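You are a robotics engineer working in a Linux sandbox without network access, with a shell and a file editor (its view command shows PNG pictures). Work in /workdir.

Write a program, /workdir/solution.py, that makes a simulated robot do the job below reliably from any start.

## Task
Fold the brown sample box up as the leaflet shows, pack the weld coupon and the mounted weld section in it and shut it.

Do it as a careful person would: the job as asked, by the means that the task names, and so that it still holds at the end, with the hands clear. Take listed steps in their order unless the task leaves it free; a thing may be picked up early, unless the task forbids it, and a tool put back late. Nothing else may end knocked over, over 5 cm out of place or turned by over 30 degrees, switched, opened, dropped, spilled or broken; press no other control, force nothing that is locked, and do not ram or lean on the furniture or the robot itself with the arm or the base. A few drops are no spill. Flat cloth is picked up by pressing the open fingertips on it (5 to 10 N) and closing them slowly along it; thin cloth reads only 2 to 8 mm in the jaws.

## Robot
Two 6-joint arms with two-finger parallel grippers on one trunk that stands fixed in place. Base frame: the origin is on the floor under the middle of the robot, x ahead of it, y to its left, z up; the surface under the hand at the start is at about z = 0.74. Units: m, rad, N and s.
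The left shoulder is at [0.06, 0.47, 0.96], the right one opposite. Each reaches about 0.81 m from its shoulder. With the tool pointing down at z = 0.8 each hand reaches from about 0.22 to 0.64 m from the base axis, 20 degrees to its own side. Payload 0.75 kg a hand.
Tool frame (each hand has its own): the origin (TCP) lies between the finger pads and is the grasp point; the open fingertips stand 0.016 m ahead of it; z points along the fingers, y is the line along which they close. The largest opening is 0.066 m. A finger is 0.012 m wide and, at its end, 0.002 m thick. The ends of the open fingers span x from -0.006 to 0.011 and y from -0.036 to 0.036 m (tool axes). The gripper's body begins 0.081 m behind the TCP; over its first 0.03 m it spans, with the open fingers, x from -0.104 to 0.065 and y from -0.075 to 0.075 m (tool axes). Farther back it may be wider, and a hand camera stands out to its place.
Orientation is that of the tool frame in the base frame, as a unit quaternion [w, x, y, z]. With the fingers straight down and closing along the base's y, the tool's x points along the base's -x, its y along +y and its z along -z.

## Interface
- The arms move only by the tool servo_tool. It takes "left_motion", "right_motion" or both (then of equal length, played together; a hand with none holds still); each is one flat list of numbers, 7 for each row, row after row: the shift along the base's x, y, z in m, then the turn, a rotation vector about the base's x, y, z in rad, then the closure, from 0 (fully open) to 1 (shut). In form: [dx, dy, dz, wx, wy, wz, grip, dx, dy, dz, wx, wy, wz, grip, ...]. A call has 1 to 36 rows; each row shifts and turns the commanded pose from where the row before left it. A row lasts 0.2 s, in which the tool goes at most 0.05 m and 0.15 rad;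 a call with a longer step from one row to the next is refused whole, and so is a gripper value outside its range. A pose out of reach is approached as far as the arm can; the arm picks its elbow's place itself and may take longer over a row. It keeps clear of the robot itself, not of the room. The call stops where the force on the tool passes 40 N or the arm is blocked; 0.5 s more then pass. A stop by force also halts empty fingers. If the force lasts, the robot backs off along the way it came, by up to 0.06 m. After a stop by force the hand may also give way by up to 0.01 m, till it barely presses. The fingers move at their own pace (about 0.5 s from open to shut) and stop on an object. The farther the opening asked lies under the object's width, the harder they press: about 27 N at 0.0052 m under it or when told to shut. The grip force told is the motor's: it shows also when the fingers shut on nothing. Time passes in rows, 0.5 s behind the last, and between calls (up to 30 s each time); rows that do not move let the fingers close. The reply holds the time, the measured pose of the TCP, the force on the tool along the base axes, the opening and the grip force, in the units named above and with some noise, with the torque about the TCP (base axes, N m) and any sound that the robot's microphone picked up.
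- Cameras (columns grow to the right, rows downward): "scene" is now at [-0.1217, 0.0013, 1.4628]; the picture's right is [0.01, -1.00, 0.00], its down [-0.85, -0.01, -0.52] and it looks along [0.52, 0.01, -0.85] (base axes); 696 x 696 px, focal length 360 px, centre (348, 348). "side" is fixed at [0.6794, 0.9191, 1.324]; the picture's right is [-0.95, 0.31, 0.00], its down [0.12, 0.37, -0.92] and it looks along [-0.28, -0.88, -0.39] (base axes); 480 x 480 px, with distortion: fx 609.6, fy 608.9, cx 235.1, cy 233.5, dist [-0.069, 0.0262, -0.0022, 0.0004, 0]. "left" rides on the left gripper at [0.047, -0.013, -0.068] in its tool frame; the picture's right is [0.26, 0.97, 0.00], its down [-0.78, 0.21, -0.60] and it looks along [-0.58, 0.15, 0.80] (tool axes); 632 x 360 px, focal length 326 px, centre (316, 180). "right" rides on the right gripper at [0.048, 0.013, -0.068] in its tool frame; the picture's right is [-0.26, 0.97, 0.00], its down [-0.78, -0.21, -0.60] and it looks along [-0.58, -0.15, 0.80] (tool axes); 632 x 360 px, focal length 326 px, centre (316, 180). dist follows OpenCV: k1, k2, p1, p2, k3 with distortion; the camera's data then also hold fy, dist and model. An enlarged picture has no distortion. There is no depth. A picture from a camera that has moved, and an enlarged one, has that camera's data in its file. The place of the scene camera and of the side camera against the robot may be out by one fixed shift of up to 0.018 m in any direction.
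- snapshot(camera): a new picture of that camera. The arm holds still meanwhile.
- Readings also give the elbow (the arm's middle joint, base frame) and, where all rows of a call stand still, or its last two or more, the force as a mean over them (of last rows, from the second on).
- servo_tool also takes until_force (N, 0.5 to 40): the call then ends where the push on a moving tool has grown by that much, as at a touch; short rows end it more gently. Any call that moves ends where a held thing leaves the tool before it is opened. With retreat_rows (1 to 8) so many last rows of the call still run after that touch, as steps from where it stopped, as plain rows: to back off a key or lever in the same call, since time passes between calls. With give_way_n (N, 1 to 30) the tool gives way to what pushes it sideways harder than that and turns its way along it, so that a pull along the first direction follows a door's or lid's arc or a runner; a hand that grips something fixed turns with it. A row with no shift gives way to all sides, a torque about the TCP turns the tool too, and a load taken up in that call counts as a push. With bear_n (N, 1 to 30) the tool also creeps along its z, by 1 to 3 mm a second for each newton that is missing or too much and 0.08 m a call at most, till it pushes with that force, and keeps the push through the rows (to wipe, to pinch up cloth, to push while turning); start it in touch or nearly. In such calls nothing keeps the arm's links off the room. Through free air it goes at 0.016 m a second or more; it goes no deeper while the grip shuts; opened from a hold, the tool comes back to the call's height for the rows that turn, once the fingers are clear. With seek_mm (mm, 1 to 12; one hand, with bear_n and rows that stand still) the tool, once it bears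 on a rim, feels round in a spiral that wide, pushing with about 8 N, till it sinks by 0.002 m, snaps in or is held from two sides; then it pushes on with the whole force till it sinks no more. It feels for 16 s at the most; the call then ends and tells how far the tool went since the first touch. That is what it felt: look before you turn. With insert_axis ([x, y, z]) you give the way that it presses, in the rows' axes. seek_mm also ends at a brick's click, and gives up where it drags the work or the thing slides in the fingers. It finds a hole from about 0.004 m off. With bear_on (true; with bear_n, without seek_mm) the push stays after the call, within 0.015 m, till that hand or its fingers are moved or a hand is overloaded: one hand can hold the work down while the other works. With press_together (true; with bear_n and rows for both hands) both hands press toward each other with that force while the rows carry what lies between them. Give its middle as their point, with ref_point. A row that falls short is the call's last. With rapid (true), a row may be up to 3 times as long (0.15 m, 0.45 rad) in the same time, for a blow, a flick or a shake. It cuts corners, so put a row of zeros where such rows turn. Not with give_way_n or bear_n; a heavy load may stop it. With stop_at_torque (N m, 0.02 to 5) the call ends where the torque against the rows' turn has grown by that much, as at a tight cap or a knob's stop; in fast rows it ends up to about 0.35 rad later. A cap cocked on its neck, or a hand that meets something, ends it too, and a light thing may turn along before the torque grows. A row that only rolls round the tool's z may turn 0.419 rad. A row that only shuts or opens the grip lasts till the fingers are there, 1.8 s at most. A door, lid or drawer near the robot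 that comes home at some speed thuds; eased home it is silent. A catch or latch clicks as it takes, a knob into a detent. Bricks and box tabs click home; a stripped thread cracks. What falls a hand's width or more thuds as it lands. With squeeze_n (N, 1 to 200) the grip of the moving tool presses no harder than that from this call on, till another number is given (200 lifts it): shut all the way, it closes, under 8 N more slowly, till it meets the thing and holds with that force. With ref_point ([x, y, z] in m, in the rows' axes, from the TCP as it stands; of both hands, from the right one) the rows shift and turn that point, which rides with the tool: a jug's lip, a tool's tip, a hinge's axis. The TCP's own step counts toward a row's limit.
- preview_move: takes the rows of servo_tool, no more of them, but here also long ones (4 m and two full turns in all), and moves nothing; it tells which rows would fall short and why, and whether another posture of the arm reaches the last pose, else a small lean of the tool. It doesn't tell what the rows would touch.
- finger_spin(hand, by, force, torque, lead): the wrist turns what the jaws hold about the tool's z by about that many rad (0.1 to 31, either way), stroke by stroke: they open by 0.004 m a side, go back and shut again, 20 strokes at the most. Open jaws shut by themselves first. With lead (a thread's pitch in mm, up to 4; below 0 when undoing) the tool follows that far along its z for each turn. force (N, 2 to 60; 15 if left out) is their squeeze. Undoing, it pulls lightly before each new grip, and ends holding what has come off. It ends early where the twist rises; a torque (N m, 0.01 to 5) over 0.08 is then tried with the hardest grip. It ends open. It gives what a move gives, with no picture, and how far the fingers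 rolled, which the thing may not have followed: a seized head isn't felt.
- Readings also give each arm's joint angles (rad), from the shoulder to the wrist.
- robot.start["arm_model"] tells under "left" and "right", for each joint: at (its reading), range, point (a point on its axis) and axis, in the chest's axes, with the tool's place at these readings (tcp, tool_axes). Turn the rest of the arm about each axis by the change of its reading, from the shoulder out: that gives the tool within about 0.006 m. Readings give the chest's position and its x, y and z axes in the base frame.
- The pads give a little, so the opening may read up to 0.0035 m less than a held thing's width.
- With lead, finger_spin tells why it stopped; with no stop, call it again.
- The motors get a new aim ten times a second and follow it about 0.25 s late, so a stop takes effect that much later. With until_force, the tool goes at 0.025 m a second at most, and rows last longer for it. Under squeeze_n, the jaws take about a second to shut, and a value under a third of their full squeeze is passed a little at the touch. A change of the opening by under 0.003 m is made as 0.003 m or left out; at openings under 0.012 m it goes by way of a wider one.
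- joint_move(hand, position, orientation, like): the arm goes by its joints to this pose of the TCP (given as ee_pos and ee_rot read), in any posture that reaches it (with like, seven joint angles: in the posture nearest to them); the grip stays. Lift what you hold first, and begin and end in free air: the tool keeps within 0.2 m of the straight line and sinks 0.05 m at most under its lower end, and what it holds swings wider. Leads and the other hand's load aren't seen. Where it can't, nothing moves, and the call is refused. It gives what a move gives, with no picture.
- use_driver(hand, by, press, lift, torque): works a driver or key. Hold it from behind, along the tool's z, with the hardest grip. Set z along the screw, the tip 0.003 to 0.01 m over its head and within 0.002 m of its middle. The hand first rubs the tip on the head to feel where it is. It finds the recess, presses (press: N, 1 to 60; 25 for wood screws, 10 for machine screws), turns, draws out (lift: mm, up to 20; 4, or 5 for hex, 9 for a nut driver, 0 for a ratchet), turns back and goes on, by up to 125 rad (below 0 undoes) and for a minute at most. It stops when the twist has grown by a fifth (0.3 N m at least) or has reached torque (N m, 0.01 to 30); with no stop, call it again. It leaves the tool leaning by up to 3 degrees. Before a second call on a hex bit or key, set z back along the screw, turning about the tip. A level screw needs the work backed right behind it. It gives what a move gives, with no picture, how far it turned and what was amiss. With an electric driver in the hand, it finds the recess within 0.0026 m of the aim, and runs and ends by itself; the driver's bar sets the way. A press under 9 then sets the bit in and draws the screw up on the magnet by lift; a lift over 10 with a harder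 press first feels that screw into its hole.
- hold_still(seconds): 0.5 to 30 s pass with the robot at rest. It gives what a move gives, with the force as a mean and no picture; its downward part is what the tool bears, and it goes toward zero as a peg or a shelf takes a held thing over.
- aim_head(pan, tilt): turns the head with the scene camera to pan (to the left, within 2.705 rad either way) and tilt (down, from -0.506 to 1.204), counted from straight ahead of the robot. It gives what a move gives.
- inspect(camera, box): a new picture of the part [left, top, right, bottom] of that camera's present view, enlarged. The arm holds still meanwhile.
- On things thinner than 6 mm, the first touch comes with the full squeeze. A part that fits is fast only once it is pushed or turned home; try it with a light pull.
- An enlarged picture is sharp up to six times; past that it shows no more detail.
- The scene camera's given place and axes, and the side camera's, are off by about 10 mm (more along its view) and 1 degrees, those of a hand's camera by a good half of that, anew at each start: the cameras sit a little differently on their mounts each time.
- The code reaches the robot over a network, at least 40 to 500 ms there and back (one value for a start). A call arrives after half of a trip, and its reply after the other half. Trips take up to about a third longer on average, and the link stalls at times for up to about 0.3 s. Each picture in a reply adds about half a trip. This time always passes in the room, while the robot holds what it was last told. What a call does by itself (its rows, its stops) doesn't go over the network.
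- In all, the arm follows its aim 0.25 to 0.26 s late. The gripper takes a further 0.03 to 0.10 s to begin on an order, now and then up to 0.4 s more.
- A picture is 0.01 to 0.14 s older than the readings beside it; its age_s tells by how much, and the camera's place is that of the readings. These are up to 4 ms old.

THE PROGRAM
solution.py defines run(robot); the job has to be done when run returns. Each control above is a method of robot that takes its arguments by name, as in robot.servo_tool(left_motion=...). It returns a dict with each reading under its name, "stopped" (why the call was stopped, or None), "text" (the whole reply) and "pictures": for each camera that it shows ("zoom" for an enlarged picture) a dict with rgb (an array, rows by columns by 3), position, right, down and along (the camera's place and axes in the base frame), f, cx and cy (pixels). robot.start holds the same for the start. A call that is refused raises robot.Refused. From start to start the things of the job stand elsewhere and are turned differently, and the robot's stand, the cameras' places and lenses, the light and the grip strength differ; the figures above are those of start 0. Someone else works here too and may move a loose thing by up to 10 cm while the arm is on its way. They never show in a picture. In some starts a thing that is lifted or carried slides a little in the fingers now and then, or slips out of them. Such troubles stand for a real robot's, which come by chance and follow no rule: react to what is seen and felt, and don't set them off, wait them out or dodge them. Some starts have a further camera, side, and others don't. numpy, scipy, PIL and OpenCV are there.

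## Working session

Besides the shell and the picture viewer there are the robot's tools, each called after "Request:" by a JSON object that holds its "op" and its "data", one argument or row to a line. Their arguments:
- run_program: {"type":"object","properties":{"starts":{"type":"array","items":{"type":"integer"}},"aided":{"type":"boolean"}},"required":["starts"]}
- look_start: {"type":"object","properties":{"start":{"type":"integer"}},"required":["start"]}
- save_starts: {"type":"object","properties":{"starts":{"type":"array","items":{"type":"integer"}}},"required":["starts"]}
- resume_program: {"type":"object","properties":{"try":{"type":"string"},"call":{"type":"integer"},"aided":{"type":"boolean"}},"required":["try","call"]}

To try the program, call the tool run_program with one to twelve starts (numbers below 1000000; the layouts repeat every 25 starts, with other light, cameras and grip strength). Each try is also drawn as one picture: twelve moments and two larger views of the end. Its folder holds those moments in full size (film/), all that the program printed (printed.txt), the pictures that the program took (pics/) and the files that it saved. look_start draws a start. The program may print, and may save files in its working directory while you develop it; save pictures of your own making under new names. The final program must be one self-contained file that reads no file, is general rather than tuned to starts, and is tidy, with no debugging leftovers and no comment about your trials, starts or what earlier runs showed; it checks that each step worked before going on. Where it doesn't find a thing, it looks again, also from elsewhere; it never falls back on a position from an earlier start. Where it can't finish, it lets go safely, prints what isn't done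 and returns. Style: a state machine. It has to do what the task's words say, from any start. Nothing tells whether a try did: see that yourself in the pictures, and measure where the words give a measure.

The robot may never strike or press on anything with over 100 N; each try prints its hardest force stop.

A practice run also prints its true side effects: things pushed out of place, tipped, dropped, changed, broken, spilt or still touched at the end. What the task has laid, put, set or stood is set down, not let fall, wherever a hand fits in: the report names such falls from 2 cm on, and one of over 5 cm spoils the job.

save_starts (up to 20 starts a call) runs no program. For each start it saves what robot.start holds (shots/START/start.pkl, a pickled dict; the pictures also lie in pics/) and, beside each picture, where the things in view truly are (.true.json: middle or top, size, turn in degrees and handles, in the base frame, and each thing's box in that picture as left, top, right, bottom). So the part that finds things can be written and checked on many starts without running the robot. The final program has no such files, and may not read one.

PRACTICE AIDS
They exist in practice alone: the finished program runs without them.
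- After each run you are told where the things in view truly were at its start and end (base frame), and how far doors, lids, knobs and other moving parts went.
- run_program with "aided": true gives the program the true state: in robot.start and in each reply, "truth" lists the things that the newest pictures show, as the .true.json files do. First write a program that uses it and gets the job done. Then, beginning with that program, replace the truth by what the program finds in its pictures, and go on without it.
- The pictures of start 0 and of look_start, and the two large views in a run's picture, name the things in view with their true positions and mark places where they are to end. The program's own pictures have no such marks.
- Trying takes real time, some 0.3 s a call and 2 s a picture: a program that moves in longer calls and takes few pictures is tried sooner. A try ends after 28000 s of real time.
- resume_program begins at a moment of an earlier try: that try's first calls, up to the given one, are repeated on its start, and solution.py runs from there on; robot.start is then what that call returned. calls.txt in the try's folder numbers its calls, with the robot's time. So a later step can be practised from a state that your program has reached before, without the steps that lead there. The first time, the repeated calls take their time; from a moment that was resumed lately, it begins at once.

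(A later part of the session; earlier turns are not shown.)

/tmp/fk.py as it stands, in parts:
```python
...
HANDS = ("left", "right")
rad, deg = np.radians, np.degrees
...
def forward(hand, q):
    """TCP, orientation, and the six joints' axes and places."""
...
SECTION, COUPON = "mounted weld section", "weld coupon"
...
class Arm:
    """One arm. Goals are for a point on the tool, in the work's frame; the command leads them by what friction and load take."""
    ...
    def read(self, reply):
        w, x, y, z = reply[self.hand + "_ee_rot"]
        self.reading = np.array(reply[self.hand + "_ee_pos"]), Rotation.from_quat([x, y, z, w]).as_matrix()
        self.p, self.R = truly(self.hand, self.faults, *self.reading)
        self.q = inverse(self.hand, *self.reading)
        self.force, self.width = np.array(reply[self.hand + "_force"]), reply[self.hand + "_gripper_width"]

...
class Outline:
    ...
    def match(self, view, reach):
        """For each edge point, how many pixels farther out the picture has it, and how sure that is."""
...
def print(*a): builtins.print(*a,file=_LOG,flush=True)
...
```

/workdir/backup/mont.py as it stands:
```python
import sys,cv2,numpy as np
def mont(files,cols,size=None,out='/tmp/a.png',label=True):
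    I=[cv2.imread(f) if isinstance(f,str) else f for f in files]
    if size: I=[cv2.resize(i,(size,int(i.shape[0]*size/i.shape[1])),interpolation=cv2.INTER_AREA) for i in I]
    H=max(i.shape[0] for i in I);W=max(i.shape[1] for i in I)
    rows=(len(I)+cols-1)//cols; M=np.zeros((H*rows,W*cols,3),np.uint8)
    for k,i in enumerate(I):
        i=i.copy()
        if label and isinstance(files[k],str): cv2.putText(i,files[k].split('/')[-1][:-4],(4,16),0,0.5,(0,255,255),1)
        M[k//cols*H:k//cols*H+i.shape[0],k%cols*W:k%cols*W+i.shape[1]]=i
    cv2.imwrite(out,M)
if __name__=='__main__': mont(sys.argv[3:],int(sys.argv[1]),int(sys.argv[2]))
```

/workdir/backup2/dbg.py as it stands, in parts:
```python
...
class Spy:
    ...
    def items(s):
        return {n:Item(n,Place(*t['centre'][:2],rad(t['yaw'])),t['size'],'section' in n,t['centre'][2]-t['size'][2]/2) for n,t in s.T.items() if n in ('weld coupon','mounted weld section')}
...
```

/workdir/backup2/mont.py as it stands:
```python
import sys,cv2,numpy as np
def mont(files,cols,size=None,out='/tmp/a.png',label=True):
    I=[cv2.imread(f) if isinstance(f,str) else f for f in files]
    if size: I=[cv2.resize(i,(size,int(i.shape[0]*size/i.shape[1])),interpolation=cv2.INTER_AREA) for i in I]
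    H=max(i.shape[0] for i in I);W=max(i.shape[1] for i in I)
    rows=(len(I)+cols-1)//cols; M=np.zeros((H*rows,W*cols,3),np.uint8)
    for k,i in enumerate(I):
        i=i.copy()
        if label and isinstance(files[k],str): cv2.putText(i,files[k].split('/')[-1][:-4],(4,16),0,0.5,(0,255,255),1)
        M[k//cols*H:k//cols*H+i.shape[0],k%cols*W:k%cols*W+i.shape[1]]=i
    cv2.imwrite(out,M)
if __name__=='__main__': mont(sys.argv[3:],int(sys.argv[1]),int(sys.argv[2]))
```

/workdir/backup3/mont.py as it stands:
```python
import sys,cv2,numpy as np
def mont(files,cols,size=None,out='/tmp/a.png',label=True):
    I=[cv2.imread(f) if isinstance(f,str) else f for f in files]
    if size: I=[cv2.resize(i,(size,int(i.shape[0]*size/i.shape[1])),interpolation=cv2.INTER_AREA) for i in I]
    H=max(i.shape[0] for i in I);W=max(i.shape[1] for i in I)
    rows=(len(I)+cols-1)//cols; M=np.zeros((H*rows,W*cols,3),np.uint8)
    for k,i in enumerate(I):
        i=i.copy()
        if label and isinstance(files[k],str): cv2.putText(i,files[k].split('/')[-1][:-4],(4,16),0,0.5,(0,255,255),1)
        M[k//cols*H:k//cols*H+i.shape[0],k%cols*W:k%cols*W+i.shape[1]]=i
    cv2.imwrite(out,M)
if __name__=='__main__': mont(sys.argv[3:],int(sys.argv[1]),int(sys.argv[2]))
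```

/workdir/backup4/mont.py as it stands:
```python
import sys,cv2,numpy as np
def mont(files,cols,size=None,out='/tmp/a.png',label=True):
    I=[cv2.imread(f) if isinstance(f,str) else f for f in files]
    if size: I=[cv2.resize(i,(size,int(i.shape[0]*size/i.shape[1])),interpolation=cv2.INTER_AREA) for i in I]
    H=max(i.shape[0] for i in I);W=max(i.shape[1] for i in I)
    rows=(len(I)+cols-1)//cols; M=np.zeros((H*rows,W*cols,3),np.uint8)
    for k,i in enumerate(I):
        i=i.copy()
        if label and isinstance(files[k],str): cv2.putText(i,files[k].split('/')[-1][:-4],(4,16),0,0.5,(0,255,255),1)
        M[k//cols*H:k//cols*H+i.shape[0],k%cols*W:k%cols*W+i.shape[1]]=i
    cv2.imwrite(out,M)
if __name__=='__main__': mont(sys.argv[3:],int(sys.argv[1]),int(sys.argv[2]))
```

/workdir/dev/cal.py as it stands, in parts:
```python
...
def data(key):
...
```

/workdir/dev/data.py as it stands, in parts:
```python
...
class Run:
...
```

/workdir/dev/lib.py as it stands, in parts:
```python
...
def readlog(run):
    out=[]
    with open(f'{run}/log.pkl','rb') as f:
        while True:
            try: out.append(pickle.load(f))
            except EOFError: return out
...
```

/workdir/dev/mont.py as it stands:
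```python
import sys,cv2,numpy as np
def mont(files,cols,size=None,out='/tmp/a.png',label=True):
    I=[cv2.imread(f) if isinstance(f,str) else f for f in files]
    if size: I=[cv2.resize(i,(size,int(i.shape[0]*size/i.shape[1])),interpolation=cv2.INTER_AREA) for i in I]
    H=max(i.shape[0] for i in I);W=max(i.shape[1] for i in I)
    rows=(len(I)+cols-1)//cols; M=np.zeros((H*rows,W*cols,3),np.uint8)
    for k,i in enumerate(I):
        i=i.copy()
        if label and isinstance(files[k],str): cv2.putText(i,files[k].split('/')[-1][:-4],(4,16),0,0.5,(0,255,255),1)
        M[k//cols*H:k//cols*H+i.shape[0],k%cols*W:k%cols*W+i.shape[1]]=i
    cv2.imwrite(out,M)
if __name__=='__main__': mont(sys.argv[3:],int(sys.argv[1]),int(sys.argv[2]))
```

```bash
cd /workdir/runs; show(){ awk -v a="do $2 " 'index($0,a){f=1} f{print} f&&/look/{n++; if(n>='${3:-1}') {getline; print; getline; print; exit}}' $1/out.txt | cut -c1-190; echo; }; grep -h "item.*coupon" 059_start100/out.txt | head -3; show 059_start100 263;  show 059_start100 808; grep -h "item.*coupon" 059_start102/out.txt | head -3; show 059_start102 631; grep -h "item.*sect" 058_start118/out.txt | head -3; show 058_start118 611; grep -h "item.*sect" 059_start117/out.txt
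```

```text
  item 69 weld coupon (429,86,0)  err 3mm 0d tilt 0
  item 108 weld coupon (569,147,178)  err 4mm -2d tilt 0
  item 276 weld coupon (523,133,10)  err 3mm 0d tilt 0
  do 263 t=551 cpu=69 Transfer weld coupon 1.1 (511,-111,137)  l dir-139 tilt15 q[-35 56 57 10 54 -38] |
264 travel l[134 -228 107] e[-2 0 0] F[4 1 1]  
266 perform l[133 -229 19] e[-3 0 8] F[10 2 10]  
267 settle l[132 -228 19] e[-4 0 7] F[6 1 14]  
268 settle l[132 -228 19] e[-4 0 7] F[7 2 18]  
269 perform l[125 -221 19] e[-10 7 12] F[2 3 18]  
weld coupon: the weld coupon is not in the jaws
270 let_go l[123 -226 39] e[-2 -4 0] F[-2 0 -3]  
271 leave l[124 -226 122] e[-1 -4 2] F[-1 0 -3]  
272 travel l[541 -221 277] e[-2 -2 3] F[-4 -2 1]  
273 home l[542 -222 274] e[-1 -2 0] F[0 -1 1]  
  look 275 (511,-112,137)   | err(0,0,0.1) 
  item 276 weld coupon (523,133,10)  err 3mm 0d tilt 0
  do 276 t=584 cpu=77 Transfer weld coupon 1.5 (511,-112,137)  l dir-127 tilt15 q[-41 51 68 15 52 121] |

  do 808 t=1712 cpu=215 Transfer weld coupon 0.3 (448,62,142)  l dir-132 tilt15 q[-32 60 51 12 59 133] |
809 travel l[-24 -202 144] e[25 -15 37] F[0 0 1]  
810 travel l[-51 -189 107] e[-2 -2 0] F[8 0 1]  
812 perform l[-50 -189 12] e[-1 -2 1] F[-2 -1 3]  
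813 settle l[-49 -189 10] e[0 -2 -2] F[-2 0 2]  
814 settle l[-48 -186 6] e[1 1 -5] F[-5 0 0]  
815 perform l[-48 -186 5] e[1 1 -3] F[7 0 2] w25  
816 ferry l[-39 -87 66] e[-9 -97 25] F[-13 -1 -3] w25 bw=21.7 box=(439,49,140.0,0) 
817 ferry l[-37 2 55] e[-7 -9 13] F[2 -3 10] w25 fw=90.5 Lfe=90.8 box=(407,5,132.0,0) 
818 settle l[-37 2 55] e[-7 -9 13] F[10 -4 20] w25 wt=89.8 iw=89.3 
819 touch l[-43 6 54] e[-13 -5 36] F[14 -5 35] w25 wt=92.3 iw=86.8 box=(408,5,132.0,0) 
820 settle l[-44 6 55] e[-14 -5 36] F[3 1 3] w25 wt=93.7 fw=89.4 iw=85.5 Lfe=89.6 stopped in row 2 (left hand): the force on the tool passed its limit at 48 N (the readings are from after th
weld coupon: stopped in row 2 (left hand): the force on the tool passed its limit at 48 N (the readings are from after the stop); the commanded pose is now the measured one
821 ferry l[-45 -91 63] e[4 96 37] F[3 0 -2] w25 box=(496,85,151.0,0) 
822 ferry l[-52 -180 26] e[-2 7 0] F[-1 2 5] w26 bw=20.5 box=(551,167,149.0,0) 
823 settle l[-50 -182 26] e[-1 5 0] F[7 3 3] w26 box=(552,168,149.0,0) 
824 touch l[-51 -192 24] e[-1 -5 9] F[4 1 13] w26 box=(556,175,152.0,0) 
825 settle l[-52 -192 24] e[-3 -5 9] F[12 2 20] w26 box=(557,174,152.0,0) 
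826 touch l[-55 -192 24] e[-6 -6 14] F[7 2 22] w26 box=(559,173,152.0,0) 
827 touch l[-55 -193 23] e[-6 -6 17] F[14 3 24] w25 box=(560,172,152.0,0) 
828 set_down l[-46 -191 8] e[3 -4 -15] F[1 -1 2] box=(562,172,152.0,0) 
829 let_go l[-46 -191 25] e[0 1 -3] F[-6 0 -3]  
830 leave l[-44 -191 114] e[2 1 -6] F[-5 0 -2]  
831 travel l[322 -185 277] e[-42 -16 3] F[-4 -1 1]  
832 travel l[365 -170 269] e[1 -1 -5] F[-4 -2 1]  
833 home l[366 -170 270] e[2 0 -4] F[0 1 1]  
  look 835 (558,171,152)   | err(1,3,0.2) 
  item 837 mounted weld section (525,206,0) in err 3mm 0d tilt 0
  item 837 weld coupon (610,170,14) in err 5mm -2d tilt 0

  item 68 weld coupon (502,351,20)  err 3mm 1d tilt 0
  item 642 weld coupon (530,407,22)  err 2mm 2d tilt 0
  item 653 weld coupon (540,369,32)  err 2mm -0d tilt 0
  do 631 t=1299 cpu=163 Transfer weld coupon 0.0 (376,-26,285)  l dir0 tilt0 q[-15 38 93 0 49 -35] |
632 travel l[-335 217 103] e[-2 1 -3] F[-2 -2 0]  
634 perform l[-334 218 19] e[-1 2 9] F[-3 -4 20]  
635 settle l[-334 219 19] e[0 3 9] F[-5 -10 30]  
636 settle l[-334 219 19] e[0 3 9] F[0 -1 6]  stopped in row 2 (left hand): the force on the tool passed its limit at 40 N (the readings are from after the stop); the commanded pose is now t
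weld coupon: stopped in row 2 (left hand): the force on the tool passed its limit at 40 N (the readings are from after the stop); the commanded pose is now the measured one
637 let_go l[-333 222 39] e[1 2 0] F[0 2 -4]  
638 leave l[-331 221 120] e[2 2 0] F[0 1 -3]  
639 travel l[-458 8 275] e[1 2 1] F[2 4 0]  
  look 641 (376,-26,285)   | err(1,-0,-0.2) 
  item 642 weld coupon (530,407,22)  err 2mm 2d tilt 0
  do 642 t=1316 cpu=167 Transfer weld coupon 0.0 (376,-26,285)  l dir0 tilt0 q[-7 41 87 0 52 -29] |

  item 69 mounted weld section (546,218,0)  err 3mm 0d tilt 0
  item 621 mounted weld section (606,175,0)  err 3mm 0d tilt 0
  item 671 mounted weld section (499,35,0) in err 2mm 0d tilt 0
  do 611 t=1316 cpu=202 Transfer mounted weld section 0.3 (492,39,136)  l dir0 tilt0 q[-27 54 61 0 65 -57] |
612 travel l[85 -166 107] e[-1 0 1] F[7 2 1]  
614 perform l[87 -166 11] e[1 0 1] F[-1 -1 2]  
615 perform l[88 -165 3] e[2 1 -3] F[1 1 2]  
mounted weld section: the mounted weld section is not in the jaws
616 let_go l[89 -164 23] e[0 0 0] F[-1 0 -3]  
617 leave l[88 -164 119] e[-1 0 -1] F[0 0 -4]  
618 travel l[427 -116 275] e[0 1 1] F[-3 -1 0]  
  look 620 (492,39,136)   | err(1,1,0.1) lid:27/23
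  item 621 mounted weld section (606,175,0)  err 3mm 0d tilt 0
  do 621 t=1338 cpu=205 Transfer weld coupon 0.3 (492,39,136)  l dir-22 tilt15 q[-33 37 97 10 59 27] |

  item 68 mounted weld section (622,-93,0)  err 1mm -0d tilt 0
  item 123 mounted weld section (674,-88,0)  err 15mm -0d tilt 0
```

```bash
cd /workdir/dev; cat > /tmp/q.py <<'EOF'
exec(open('/workdir/dev/data.py').read())
for name,it in (('059_start100',COUPON),('059_start102',COUPON),('058_start118',SECTION),('059_start117',SECTION)):
    r=Run(name); last=None; print(name)
    for rec in r.rec:
        t=rec.get('T',{}).get(it)
        if t:
            now=(round(t['centre'][0]*1000),round(t['centre'][1]*1000),t['yaw'],t['tilt'])
            if now!=last: print('  ',rec['what'],rec['n'],now)
            last=now
EOF
python3 /tmp/q.py | head -70; cat f_room.py
```

```text
059_start100
   box 67 (432, 88, -180.0, 0)
   box 107 (574, 149, 180.0, 0)
   box 275 (527, 134, -170.0, 0)
   box 294 (607, 180, -170.0, 0)
   box 835 (615, 172, -164.0, 0)
   box 847 (508, -1, 168.0, 0)
   box 872 (477, 14, 168.0, 0)
   box 886 (500, 25, -152.0, 0)
   box 929 (499, 34, -152.0, 0)
059_start102
   box 66 (510, 349, -161.0, 0)
   box 641 (538, 404, -160.0, 0)
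   box 652 (548, 366, -148.0, 0)
   box 672 (385, 5, -135.0, 0)
   box 685 (364, 29, -165.0, 0)
   box 719 (377, -11, 126.0, 0)
   box 760 (373, 0, 125.0, 0)
058_start118
   box 67 (552, 219, -41.0, 0)
   box 620 (612, 175, -44.0, 0)
   box 669 (504, 34, -59.0, 0)
   box 691 (488, 53, -58.0, 0)
   box 704 (490, 71, -39.0, 0)
   box 744 (492, 75, -39.0, 0)
059_start117
   box 66 (623, -90, -149.0, 0)
   box 122 (689, -87, -149.0, 0)


# ---------------------------------------------------------------- finding things

LEAFLET = np.array([(x, y, TABLE + z) for x in (-0.21, 0.21) for y, z in ((0, 0), (0.08, 0.265), (0.1, 0.265), (0.193, 0))])
IN_SIGHT = 0.235
NEARBY = np.array([(x, y, TABLE) for x in (IN_SIGHT, 0.85) for y in (-0.62, 0.55)])


def cover(mask, view, points, value=1):
    """Paints the picture of a convex body."""
    points = points[(points - view.p) @ view.R[:, 2] > 0.03]
    if len(points) > 2:
        cv2.fillConvexPoly(mask, cv2.convexHull(np.int32(np.clip(view.project(points), -4000, 4000))), value)
    return mask


def hide_robot(view, arms):
    cube = np.array(list(product((-1, 1), repeat=3)))
    cover(view.hidden, view, PLATFORM.corners + [0.008, 0, 0])
    for hand, arm in arms.items():
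        joints = forward(hand, arm.q)[3][1:4]
        hand_parts = [part.corners for part in PALM] + [finger_points(side, arm.grip) for side in (-1, 1)]
        for points, radius in [(joints[:2], 0.04), (joints[1:], 0.04)] + [(part @ arm.R.T + arm.p, 0.007) for part in hand_parts]:
            cover(view.hidden, view, (points[:, None] + cube * radius).reshape(-1, 3))
    return view


def backdrop(view, room):
    """Where the picture shows the things that stand on the table."""
    mask = np.zeros_like(view.hidden)
    for thing in room.things[1:]:
        cover(mask, view, thing.corners)
    return mask


class Plane:
    """A view laid out flat on a level plane, with rows along the base's x and columns along its y."""

    def __init__(self, view, height=TABLE, cell=0.004, corners=((0.1, -0.9), (1.0, 0.8))):
        self.cell, self.origin = cell, np.array(corners[0], float)
        self.xy = np.stack(np.meshgrid(*(np.arange(a, b, cell) for a, b in zip(*corners)), indexing="ij"), -1)
        self.points = np.dstack([self.xy, np.full(self.xy.shape[:2], height)])
        uv = view.project(self.points)
        self.rgb, self.warm, self.light = (sample(image, uv) for image in (view.rgb, view.warm, view.light))
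        self.known = (sample(view.hidden, uv) < 0.01) & ((uv > 1) & (uv < view.size - 1)).all(-1)

    def stencil(self, polygons, yaw, radius):
        mask = np.zeros((2 * radius + 1,) * 2, np.uint8)
        for corners in polygons:
            cells = np.array(corners)[:, :2] @ turn(2, yaw)[:2, :2].T / self.cell + radius
            cv2.fillPoly(mask, [np.int32(cells[:, ::-1] * 8)], 1, cv2.LINE_8, 3)
        return mask.astype(np.float32)

    def search(self, layers, yaws, allowed=lambda yaw: 1):
        """The place where each layer's polygons best cover that layer's map, and the score there."""
        radius = int(max(np.linalg.norm(np.array(c)[:, :2], axis=1).max() for _, polygons in layers for c in polygons) / self.cell) + 1
        best = (-np.inf, None)
        for yaw in yaws:
            score = allowed(yaw)
            for image, polygons in layers:
                stencil = self.stencil(polygons, yaw, radius)
                score = score * np.maximum(0, cv2.filter2D(np.float32(image * self.known), -1, stencil / stencil.sum(),
                                                           borderType=cv2.BORDER_CONSTANT))
            cell = np.unravel_index(score.argmax(), score.shape)
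            if score[cell] > best[0]:
                best = (score[cell], Place(*self.xy[cell], yaw))
        return best


def rectangle(xs, ys):
    return [(xs[0], ys[0]), (xs[1], ys[0]), (xs[1], ys[1]), (xs[0], ys[1])]


class Colours:
    """The table's and the card's colour in one camera, taken from the cool and the warm end of what lies near the robot."""

    def __init__(self, planes):
        near = (abs(planes[0].xy - [0.45, -0.05]) < [0.18, 0.4]).all(-1)
        warm, rgb = (np.concatenate([getattr(plane, part)[near & plane.known] for plane in planes]) for part in ("warm", "rgb"))
        low, high = np.percentile(warm, (15, 93))
        self.table, self.low, self.span = np.median(rgb[abs(warm - low) < 0.02], 0), low, high - low

    def warmth(self, picture):
        """0 on the table and 1 on card."""
        return (picture.warm - self.low) / self.span

    def green(self, picture):
        rgb = picture.rgb / self.table
        return (2 * rgb[..., 1] - rgb[..., 0] - rgb[..., 2]) / (rgb.sum(-1) + 0.3)

    def bright(self, picture):
        return picture.light - np.log(self.table.sum() + 30)

    def on_table(self, picture):
        return (abs(self.warmth(picture)) < 0.16) & (abs(self.green(picture)) < 0.025) & (abs(self.bright(picture) + 0.05) < 0.36)

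    def on_card(self, picture):
        return (self.warmth(picture) > 0.65) & (self.green(picture) < 0.025) & (self.bright(picture) > -0.6)


def find_blank(plane, colours):
    """The places at which the flat blank may lie, one for each way round."""
    card = colours.on_card(plane) - 1.0 * colours.on_table(plane) - 0.4 * ~colours.on_card(plane)
    shape = [(card, [panel.corners for panel in PANELS.values()])]
    place = plane.search(shape, rad(np.arange(0, 360, 5)))[1]
    return [plane.search(shape, place.yaw + rad(np.arange(-4, 5, 2) + way))[1] for way in (0, 180)]


def find_leaflet(plane, colours):
    white = 1.0 * ((colours.bright(plane) > 0.3) & (colours.warmth(plane) < 0.75))
    table = colours.on_table(plane)
    layers = [(white - table, [rectangle((-0.21, 0.21), (0, 0.014))]), (white - 2 * table, [rectangle((-0.21, 0.21), (0, 0.2))]),
              (table - white + 0.5 * colours.on_card(plane), [rectangle((-0.21, 0.21), (-0.018, -0.004))])]

    def facing(yaw):
        return unit(plane.xy) @ turn(2, yaw)[:2, 1] > 0.75

    place = plane.search(layers, rad(np.arange(-170, -10, 3)), facing)[1]
    return plane.search(layers, place.yaw + rad(np.arange(-2, 3)), facing)


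def find_table(plane, colours, place):
    """The edges of the table round the box: those sides of its outline beyond which the floor shows."""
    table = colours.on_table(plane) & plane.known
    top = cv2.morphologyEx(np.uint8(table), cv2.MORPH_OPEN, np.ones((7, 7)))
    labels = cv2.connectedComponents(top)[1]
    near = np.linalg.norm(plane.xy - place.p[:2], axis=-1) < 0.36
    points = plane.xy[np.isin(labels, labels[near & (top > 0)])].astype(np.float32)
    floor = plane.known & ~table & ~colours.on_card(plane)
    edges = [(-1, 0, IN_SIGHT)]
    corners = cv2.approxPolyDP(cv2.convexHull(points), 0.008, True)[:, 0]
    for a, b in zip(corners, np.roll(corners, -1, 0)):
        out = unit((b - a)[::-1] * [1, -1])
        out = out * np.sign(out @ (a - corners.mean(0)))
        cells = np.clip(np.int32((np.linspace(a, b, 40) + out * 0.02 - plane.origin) / plane.cell), 0, np.array(floor.shape) - 1)
        if np.linalg.norm(b - a) > 0.15 and floor[tuple(cells.T)].mean() > 0.6:
            edges.append((*out, 0.008 - out @ a))
    return edges


def ring(inner, outer):
    spokes = turn(2, rad(np.arange(0, 361, 15)))[:, :2, 0]
    return np.vstack([spokes * outer, spokes[::-1] * inner])


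def item_layers(name, plane, colours):
    """The section is a green disc with a pale mark; the coupon's top is olive with a white label."""
    green, warmth = colours.green(plane), colours.warmth(plane)
    if name == SECTION:
        body = np.clip(green / 0.06 - 1.5, 0, 1)
        return [(body, [ring(0.014, 0.018)]), (1 - 0.5 * body, [ring(0, 0.004)]), (1 - 0.8 * body, [ring(0.023, 0.028)])]
    body = np.clip(green / 0.035 - 0.15 + 0.7 * (abs(warmth - 0.47) < 0.23), -1, 1) * (warmth > 0.18) * (green < 0.17)
    label = np.clip(colours.bright(plane) / 0.3, 0, 1) * np.clip(2.5 - warmth / 0.3, 0, 1) * np.clip(1.3 - green / 0.035, 0, 1)
    return [*((body, [rectangle((s * 0.019, s * 0.038), (-0.011, 0.011))]) for s in (-1, 1)),
            (0.5 + 0.5 * body, [rectangle((-0.04, 0.04), (s * 0.008, s * 0.012)) for s in (-1, 1)]),
            (0.2 + 0.8 * label, [rectangle((-0.0165, 0.0165), (-0.0065, 0.0065))]), (1 - np.maximum(0, body), [ring(0.056, 0.062)])]


def find_item(name, view, colours, room, near=None):
    """The score and the place of an item: roughly, anywhere on the table, or closely, near where it has been seen."""
    if near:
        plane = Plane(view, near.base + SIZES[name][2], 0.001, near.place.p[:2] + [[-0.085], [0.085]])
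    else:
        plane = Plane(view, TABLE + SIZES[name][2], 0.0025, NEARBY[[0, -1], :2] - [[0.05], [0]])
    feet = plane.points - UP * SIZES[name][2]
    free = (room.inside(plane.xy) > 0) & (sample(backdrop(view, room), view.project(feet)) < 0.5)
    for thing in room.things[1:]:
        free &= thing.distance(feet.reshape(-1, 3)).reshape(free.shape) > 0.012
    yaws = [0] if name == SECTION else rad(np.arange(0, 180, 2 if near else 10))
    return plane.search(item_layers(name, plane, colours), yaws, lambda yaw: free)


def vacant(item, view, colours, box):
    """Whether the bare table, or the box's bare floor, shows where this item should be."""
    top = item.corners[1::2]
    points = np.vstack([outline_points(top.mean(0) + (top - top.mean(0)) * share, 0.004) for share in (0.3, 0.6)])
    uv, bare = view.project(points), colours.on_table if item.base == TABLE else colours.on_card
    seen = hits([box.frame(name) for name in NAMES], view.p, points).min(0) > 1
    return np.mean(seen & (sample(np.float32(bare(view)), uv) > 0.5)) > 0.4
```

```bash
cd /workdir/runs; sed -n '328,344p' 059_start102/out.txt | cut -c1-200; echo; sed -n '319,331p' 059_start105/out.txt | cut -c1-200; echo; sed -n '466,496p' 059_start115/out.txt | cut -c1-200; echo; sed -n '682,704p' 059_start100/out.txt | cut -c1-200
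```

```text
366 perform r[-3 -54 41] e[-3 -3 -4] F[-10 -3 8] w56 Rfe=93.4 Rs=90.6 wt=98.4 iw=12.6 
367 perform r[-1 -39 38] e[-1 -3 -2] F[-6 -4 7] w36 iw=14.6 
368 perform r[-4 -39 20] e[-4 -2 -8] F[2 1 5] w31 Rfe=91.1 iw=43.3 
369 perform r[-5 -66 2] e[-5 5 -4] F[0 1 17] w30 | l[1 48 2] e[1 -2 -1] F[2 -4 18] Rfe=89.9 iw=54.4 
370 perform r[-3 -77 3] e[-3 1 -3] F[6 2 -5] w8 Rs=88.9 wt=71.0 iw=109.1 box=(439,-31,17.0,0) 
371 perform r[-3 -74 3] e[-3 4 -3] F[8 6 -5] w13  
372 perform r[-2 -77 3] e[-2 1 -3] F[-10 -6 0] w9 wt=76.7 iw=103.6 
373 perform r[-2 -74 3] e[-2 4 -3] F[11 6 -6] w13 fw=89.5 wt=75.0 
374 perform r[-2 -78 6] e[-2 0 0] F[-11 -8 4] w9 fw=90.5 wt=80.8 iw=99.7 lid=19.5 box=(439,-31,17.0,1) heard: click, click
375 perform r[-1 -76 6] e[-1 2 0] F[-1 -1 0] w19 fw=89.5 iw=98.6 lid=20.6 box=(438,-29,17.0,0) stopped in row 3 (left hand): the force on the tool passed its limit at 40 N (the readings are from after
inner wall: stopped in row 3 (left hand): the force on the tool passed its limit at 40 N (the readings are from after the stop); the commanded pose is now the measured one
376 give_up r[2 -81 7] e[3 -5 2] F[4 1 4] lid=21.6 box=(439,-23,18.0,0) 
377 let_go r[-1 -83 73] e[-2 -2 -5] F[1 0 -3]  
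378 let_go l[1 50 19] e[-1 3 -6] F[2 -5 -5]  
379 leave r[1 -82 116] e[-1 -1 -4] F[1 1 -2] | l[2 50 113] e[0 3 -7] F[0 -1 -3]  
380 travel r[-274 -327 270] e[-1 -2 -4] F[4 0 2] | l[-26 482 267] e[1 3 -7] F[4 -2 1]  
381 home r[-275 -328 270] e[-2 -3 -4] F[0 1 1] | l[-28 481 268] e[-1 2 -6] F[0 0 1]  

356 perform l[4 -73 3] e[4 -2 -3] F[-1 0 4] w29 | r[0 48 2] e[0 -2 0] F[0 3 6] fw=88.7 wt=96.9 iw=61.4 stopped in row 7 (left hand): the held thing left the tool; the commanded pose is now the measure
357 perform l[4 -72 3] e[4 -1 -3] F[-3 0 11] w29 | r[0 48 3] e[0 -2 0] F[-3 -9 12]  
358 perform l[1 -78 5] e[1 0 -1] F[-11 3 0] w8 fw=90.0 wt=70.6 iw=109.5 box=(457,17,156.0,0) 
359 perform l[1 -75 4] e[1 3 -2] F[-13 3 1] w14 iw=108.4 
360 perform l[1 -79 3] e[1 -1 -3] F[11 -5 2] w9 wt=79.0 iw=101.4 
361 perform l[2 -75 2] e[2 3 -4] F[-10 4 -2] w13  
362 perform l[2 -79 6] e[2 -1 0] F[13 -7 4] w9 wt=80.2 iw=100.3 box=(456,17,156.0,1) heard: click, click
363 perform l[1 -79 6] e[1 -1 0] F[-1 1 0] w19 lid=21.5 iw=98.9 box=(455,15,156.0,0) stopped in row 3 (right hand): the force on the tool passed its limit at 40 N (the readings are from after the stop
inner wall: stopped in row 3 (right hand): the force on the tool passed its limit at 40 N (the readings are from after the stop); the commanded pose is now the measured one
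364 give_up l[-1 -85 8] e[-2 -6 3] F[0 -1 2] iw=98.0 box=(456,9,156.0,0) 
365 let_go l[1 -85 73] e[3 0 -5] F[-1 0 -4]  
366 let_go r[1 50 19] e[1 2 -7] F[-1 -6 -4]  
367 leave l[1 -84 117] e[3 1 -3] F[0 0 -3] | r[1 52 113] e[1 4 -7] F[0 0 -5]  

509 travel r[-174 488 274] e[2 0 0] F[0 0 -2] | l[453 -118 275] e[-1 -1 1] F[-4 -2 1]  
  look 511 (497,16,136)  fl=67 | err(0,-1,0.3) 
  do 511 t=1227 cpu=122 Carry move the box 0.1 (497,16,136) ->(517,-14,86) l dir180 tilt0 q[-51 50 64 0 66 83] |
512 travel l[93 41 130] e[1 1 1] F[9 -2 0] w40  
514 pinch l[93 41 31] e[2 1 2] F[-2 1 2] w40  
515 settle l[95 40 25] e[3 0 -4] F[9 -1 1] w40  
516 pinch l[94 40 25] e[3 0 -4] F[9 0 2] w2 box=(492,16,136.0,0) 
517 perform l[55 -38 30] e[1 -2 -1] F[8 0 1] w2 box=(514,-14,86.0,1) 
518 perform l[55 -38 30] e[0 -2 -1] F[10 1 0] w40 lid=19.4 Rw=1.3 box=(514,-14,86.0,0) 
519 leave l[93 39 118] e[2 -1 -2] F[0 0 -3] w40  
520 travel l[398 238 282] e[-19 -41 8] F[-1 -4 2] w40  
521 travel l[416 276 273] e[-1 -2 -1] F[0 -4 1] w40  
  look 523 (518,-11,87)   | err(1,-1,0.2) 
  do 523 t=1263 cpu=125 FoldOver right wing 0.8 (518,-11,87)  l dir180 tilt50 q[-36 31 127 -103 41 62] | r dir30 tilt15 q[51 44 81 18 50 102] |
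524 travel l[139 219 101] e[0 -1 0] F[1 -1 3] | r[-31 173 115] e[-1 4 -2] F[-4 3 1]  
526 perform r[-30 172 15] e[0 3 -1] F[0 0 1] lid=16.9 
527 settle r[-29 171 14] e[1 2 -2] F[2 -1 2] lid=15.6 
528 touch l[140 220 9] e[1 0 -1] F[2 3 2]  
529 touch l[140 220 2] e[1 0 -1] F[2 3 2]  
530 touch l[139 220 1] e[0 0 1] F[6 5 9] box=(514,-14,87.0,0) 
531 touch l[139 220 1] e[1 0 3] F[12 10 19] box=(514,-14,87.0,1) 
532 perform l[135 216 1] e[21 -4 -2] F[1 0 4]  stopped in row 5 (left hand): the force on the tool passed its limit at 40 N (the readings are from after the stop); the commanded pose is now the measur
right wing: stopped in row 5 (left hand): the force on the tool passed its limit at 40 N (the readings are from after the stop); the commanded pose is now the measured one
533 give_up l[135 216 1] e[0 -1 0] F[-2 -2 0] | r[-30 172 13] e[0 0 0] F[3 -1 0]  
534 let_go l[135 217 22] e[1 1 0] F[-2 -4 -6] | r[-31 172 30] e[-1 1 -3] F[1 0 -4] lid=18.1 box=(513,-14,87.0,0) 
535 leave l[135 218 119] e[1 2 -1] F[0 0 -4] | r[-30 172 117] e[-1 0 -3] F[0 -1 -4]  
536 travel l[450 271 274] e[0 1 0] F[0 -1 -3] | r[-425 228 271] e[-2 1 -3] F[1 -4 0]  
  look 538 (516,-11,87)   | err(1,-0,0.4) 
  do 538 t=1294 cpu=129 FoldOver right wing 0.8 (516,-11,87)  l dir180 tilt50 q[-36 31 127 -104 41 63] | r dir30 tilt15 q[51 44 81 18 50 102] |
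539 travel l[139 221 102] e[0 1 0] F[1 -1 2] | r[-30 171 114] e[0 2 -2] F[-5 4 0]  
541 perform r[-30 172 14] e[0 3 -1] F[0 1 3] lid=16.4 

738 travel l[408 -143 276] e[-2 0 2] F[-4 -1 1] w40  
  look 740 (505,59,142)  Lw=91 | err(1,1,-0.3) 
  do 740 t=1565 cpu=193 CreaseBack back wall 3.1 (505,59,142)  l dir90 tilt40 q[-26 51 72 -42 72 120] | r dir-30 tilt30 q[40 54 68 36 54 61] |
741 travel l[92 -20 128] e[1 0 1] F[7 1 0] w40 | r[14 115 109] e[-1 -1 3] F[2 7 1]  
743 touch r[15 113 18] e[0 -3 5] F[0 0 2]  
744 settle r[15 115 14] e[0 -1 0] F[0 0 1]  
745 touch r[16 118 6] e[1 2 -1] F[0 5 2]  
746 touch r[16 117 6] e[1 1 1] F[0 8 6] bw=-0.0 box=(509,60,143.0,0) 
747 touch r[16 116 5] e[1 0 4] F[2 9 9] box=(510,61,143.0,0) 
748 press r[15 115 5] e[0 -1 0] F[2 1 20] lid=20.3 
749 press r[15 115 5] e[0 -1 -1] F[1 2 23]  
750 pinch l[91 -20 29] e[0 0 1] F[6 1 2] w40  
751 pinch l[91 -20 28] e[-1 0 1] F[4 0 2] Rs=90.6 
752 perform l[87 24 86] e[-4 -21 -13] F[-2 1 -1] lid=21.3 box=(511,62,143.0,1) stopped in row 7 (left hand): the held thing left the tool; the commanded pose is now the measured one
back wall: stopped in row 7 (left hand): the held thing left the tool; the commanded pose is now the measured one
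753 give_up l[87 24 86] e[0 0 0] F[-1 1 1] w40 | r[15 114 7] e[0 -1 1] F[0 -4 -1]  
754 let_go l[88 25 103] e[1 1 -4] F[0 -1 -3] w40 | r[16 114 25] e[0 0 -1] F[-2 -6 -3] box=(511,62,143.0,0) 
755 leave l[88 25 116] e[1 1 -4] F[-1 -1 -4] w40 | r[15 112 121] e[0 -2 1] F[-2 -5 -2]  
756 travel l[411 -138 273] e[1 1 -1] F[-4 -2 1] w40 | r[-105 524 275] e[0 -2 1] F[-3 -4 2]  
  look 758 (508,62,142)  lid=25 | err(1,1,-0.3) 
  do 758 t=1600 cpu=205 CreaseBack back wall 4.3 (508,62,142)  l dir90 tilt40 q[-26 52 71 -41 72 121] | r dir-60 tilt15 q[44 52 67 12 50 76] |
759 travel l[93 -18 124] e[1 2 -3] F[5 0 1] w40 | r[-13 115 104] e[2 -1 0] F[1 9 0]  
761 touch r[-15 116 12] e[0 0 0] F[0 0 2]  
```

```bash
cd /workdir/dev; cat lib.py | head -30; cat > /tmp/q.py <<'EOF'
exec(open('/workdir/dev/data.py').read())
import collections
out=[]; C=collections.Counter()
for d in sorted(glob.glob('/workdir/runs/05[6-9]_start*')):
    L=readlog(d); last={}
    for n,r in enumerate(L):
        for m in re.findall(r'(would meet [a-z ]+|leant on something|hand on the other arm)',r.get('text','')): C[(d[14:],m)]+=1
        if 'left_ee_pos' in r and 'right_ee_pos' in r and r['call']=='servo_tool':
            A={h:Arm(h,r) for h in HANDS}; w={h:forward(h,a.q)[3][3] for h,a in A.items()}
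            out.append((A['left'].p[1]-A['right'].p[1],w['left'][1]-w['right'][1],d[14:],n))
print(C)
seen=collections.Counter()
for o in sorted(out):
    k=(o[2],o[3]//25); seen[k]+=1
    if seen[k]==1 and o[0]<-0.03: print(np.round(o[:2],3),*o[2:])
EOF
python3 /tmp/q.py | head -50
```

```text
import sys,os,json,glob,pickle
os.environ.setdefault('OMP_NUM_THREADS','1')
for _f in os.environ.get('LIB','a_geo.py b_arm.py c_plan.py d_ops.py').split():
    exec(compile(open('/workdir/dev/'+_f).read(),_f,'exec'))
np.set_printoptions(precision=3,suppress=True,linewidth=200)
def load(f):
    c={k:(np.array(v) if isinstance(v,list) else v) for k,v in json.load(open(f[:-4]+'.json')).items()}
    c['rgb']=cv2.imread(f)[:,:,::-1].copy(); return c
def proj(c,P):
    d=np.asarray(P,float)-c['position']; z=d@c['along']
    return np.stack([c['cx']+c['f']*(d@c['right'])/z,c['cy']+c.get('fy',c['f'])*(d@c['down'])/z],-1)
def readlog(run):
    out=[]
    with open(f'{run}/log.pkl','rb') as f:
        while True:
            try: out.append(pickle.load(f))
            except EOFError: return out
def pose_of(d,h):
    w,x,y,z=d[h+'_ee_rot']; return np.array(d[h+'_ee_pos']),Rotation.from_quat([x,y,z,w]).as_matrix()
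def sheet(ims,cols,path='/tmp/a.png'):
    H=max(i.shape[0] for i in ims); W=max(i.shape[1] for i in ims); rows=-(-len(ims)//cols)
    S=np.zeros((rows*H,cols*W,3),np.uint8)
    for k,i in enumerate(ims): S[k//cols*H:k//cols*H+i.shape[0],k%cols*W:k%cols*W+i.shape[1]]=i if i.ndim==3 else i[...,None]
    cv2.imwrite(path,S[:,:,::-1])
def shots(run):
    """(log entry with accumulated truth under 'T', picture) for each picture taken"""
    F=[f for f in sorted(glob.glob(f'{run}/pics/*.png'),key=lambda f:int(os.path.basename(f).split('_')[0])) if not os.path.basename(f).startswith('000')]
    T={}; D=[]; last={}
    for d in readlog(run):
        last.update({k:v for k,v in d.items() if k.startswith(('left_','right_'))}); d.update(last)
Counter({('059_start117', 'would meet the other arm'): 21, ('059_start117', 'leant on something'): 6, ('059_start117', 'hand on the other arm'): 2, ('059_start117', 'would meet the robot'): 1})
[-0.234 -0.002] 059_start117 155
[-0.174  0.067] 059_start117 180
[-0.111  0.141] 059_start117 201
[-0.065  0.181] 059_start117 316
```

```bash
cd /workdir/dev; cat > /tmp/q.py <<'EOF'
exec(open('/workdir/dev/data.py').read())
L=readlog('/workdir/runs/059_start117'); m=L[0]['arm_model']['right']
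print([np.round(deg(j['range'])) for j in (m['joints'] if 'joints' in m else m) if isinstance(j,dict)] if not isinstance(m,dict) or 'joints' in m else m)
import collections
E=[]
for d in sorted(glob.glob('/workdir/runs/05[6-9]_start*')):
    T=open(d+'/out.txt').read().split('\n')
    for a,b in zip(T,T[1:]):
        if re.match(r'\d+ travel',a) and not re.match(r'\d+ travel',b):
            E.append((max(np.linalg.norm([int(x) for x in e.split()]) for e in re.findall(r' e\[(.*?)\]',a)),d[14:],a[:200]))
for e in sorted(E)[::-1][:16]: print(round(e[0]),*e[1:])
print(len(E),np.percentile([e[0] for e in E],[50,90,99]))
r=Run('059_start117'); print(r.cal['edges'],r.cal['things'])
f,_=r.pic[123]; print(f, r.pic[121][0])
EOF
python3 /tmp/q.py | cut -c1-260
```

```text
{'at': [0.70948, 0.13439, 0.0, 1.58441, 0.00052, 1.43623, 0.70564], 'range': [[-3.05433, 3.05433], [-1.81514, 1.22173], [0.0, 0.0], [0.03491, 3.10669], [-3.05433, 3.05433], [-1.8326, 2.19911], [-3.05433, 3.05433]], 'point': [[0.06, -0.47, -0.048], [0.06, -0.47
615 059_start117 156 travel l[82 95 125] e[428 416 -149] F[8 13 0] | r[-105 -1 133] e[-458 -149 -141] F[-11 1 -4]  left hand out of reach, approached as far as the arm can: row 1 (row 1: the arm would meet the other a
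611 059_start117 168 travel l[83 -66 169] e[581 -159 -105] F[17 -4 0] | r[-79 35 169] e[-346 290 -105] F[-9 11 -3]  left hand out of reach, approached as far as the arm can: row 1 (row 1: the arm would meet the other 
610 059_start117 183 travel l[87 -79 243] e[585 -171 -31] F[11 -4 2] | r[-58 33 243] e[-327 286 -31] F[-10 13 -4]  left hand out of reach, approached as far as the arm can: row 1 (row 1: the arm would meet the other a
219 059_start117 188 travel l[141 95 266] e[141 -11 161] F[10 3 7] | r[-30 72 265] e[-145 32 161] F[-16 6 -6]  left hand out of reach, approached as far as the arm can: row 4 (row 4: the arm would meet the other arm; 
199 059_start117 161 travel l[111 78 139] e[111 -28 35] F[12 7 0] | r[-78 14 145] e[-193 -26 41] F[-12 3 -3]  
194 059_start117 172 travel l[115 72 181] e[115 -34 77] F[11 7 8] | r[-64 20 177] e[-179 -20 72] F[-5 1 -8]  left hand out of reach, approached as far as the arm can: row 1 (row 1: the arm would meet the other arm; sh
38 059_start117 203 travel l[-497 92 255] e[2 1 -19] F[3 3 1] | r[269 -252 236] e[0 1 -38] F[1 3 2]  
29 059_start100 120 travel l[243 -472 263] e[24 12 -11] F[-4 0 0] | r[22 330 274] e[-5 -6 0] F[-3 -2 2]  
26 056_start0 120 travel l[241 -473 266] e[22 12 -8] F[-4 0 1] | r[27 334 271] e[0 0 -3] F[-4 -2 1]  
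25 057_start9 201 travel r[-314 378 264] e[17 13 -10] F[0 -4 0] | l[498 154 271] e[8 -23 -3] F[-2 -3 2]  
24 056_start9 118 travel l[307 -374 269] e[-5 -23 -5] F[-4 -1 2] | r[70 452 271] e[3 -2 -3] F[-3 -2 0]  
23 058_start119 203 travel l[-418 143 273] e[0 -11 -1] F[3 3 1] | r[339 -219 252] e[0 -7 -22] F[1 4 1]  
22 056_start0 135 travel l[26 -445 261] e[15 -9 -13] F[-2 2 1] | r[108 401 272] e[-3 2 -2] F[-4 -1 1]  
22 058_start112 108 travel l[461 -347 264] e[7 18 -10] F[-3 1 1] | r[71 397 269] e[-7 10 -5] F[-3 -3 0]  
22 057_start9 123 travel l[309 -371 266] e[-3 -20 -8] F[-4 -1 2] | r[66 450 271] e[0 -4 -3] F[-3 -2 1]  
21 059_start117 233 travel l[-477 163 270] e[2 -21 -4] F[3 1 1] | r[213 -311 268] e[13 1 -6] F[1 4 1]  
2331 [ 2.828  4.899 16.595]
[[-1.     0.     0.235]
 [-0.707  0.707  0.22 ]
 [ 0.749  0.663 -0.775]
 [ 0.682  0.731 -0.73 ]] [array([[ 0.653, -0.138,  0.74 ],
       [ 0.725, -0.171,  1.005],
       [ 0.743, -0.18 ,  1.005],
       [ 0.828, -0.219,  0.74 ],
       [ 0.475, -0.518,  0.74 ],
       [ 0.548, -0.552,  1.005],
       [ 0.566, -0.561,  1.005],
       [ 0.65 , -0.6  ,  0.74 ]])]
/workdir/runs/059_start117/pics/153_zoom.png /workdir/runs/059_start117/pics/151_zoom.png
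```

```bash
cd /workdir/dev; python3 mont.py 2 640 ../runs/059_start117/pics/151_zoom.png ../runs/059_start117/pics/153_zoom.png
```

```text
(no output)
```

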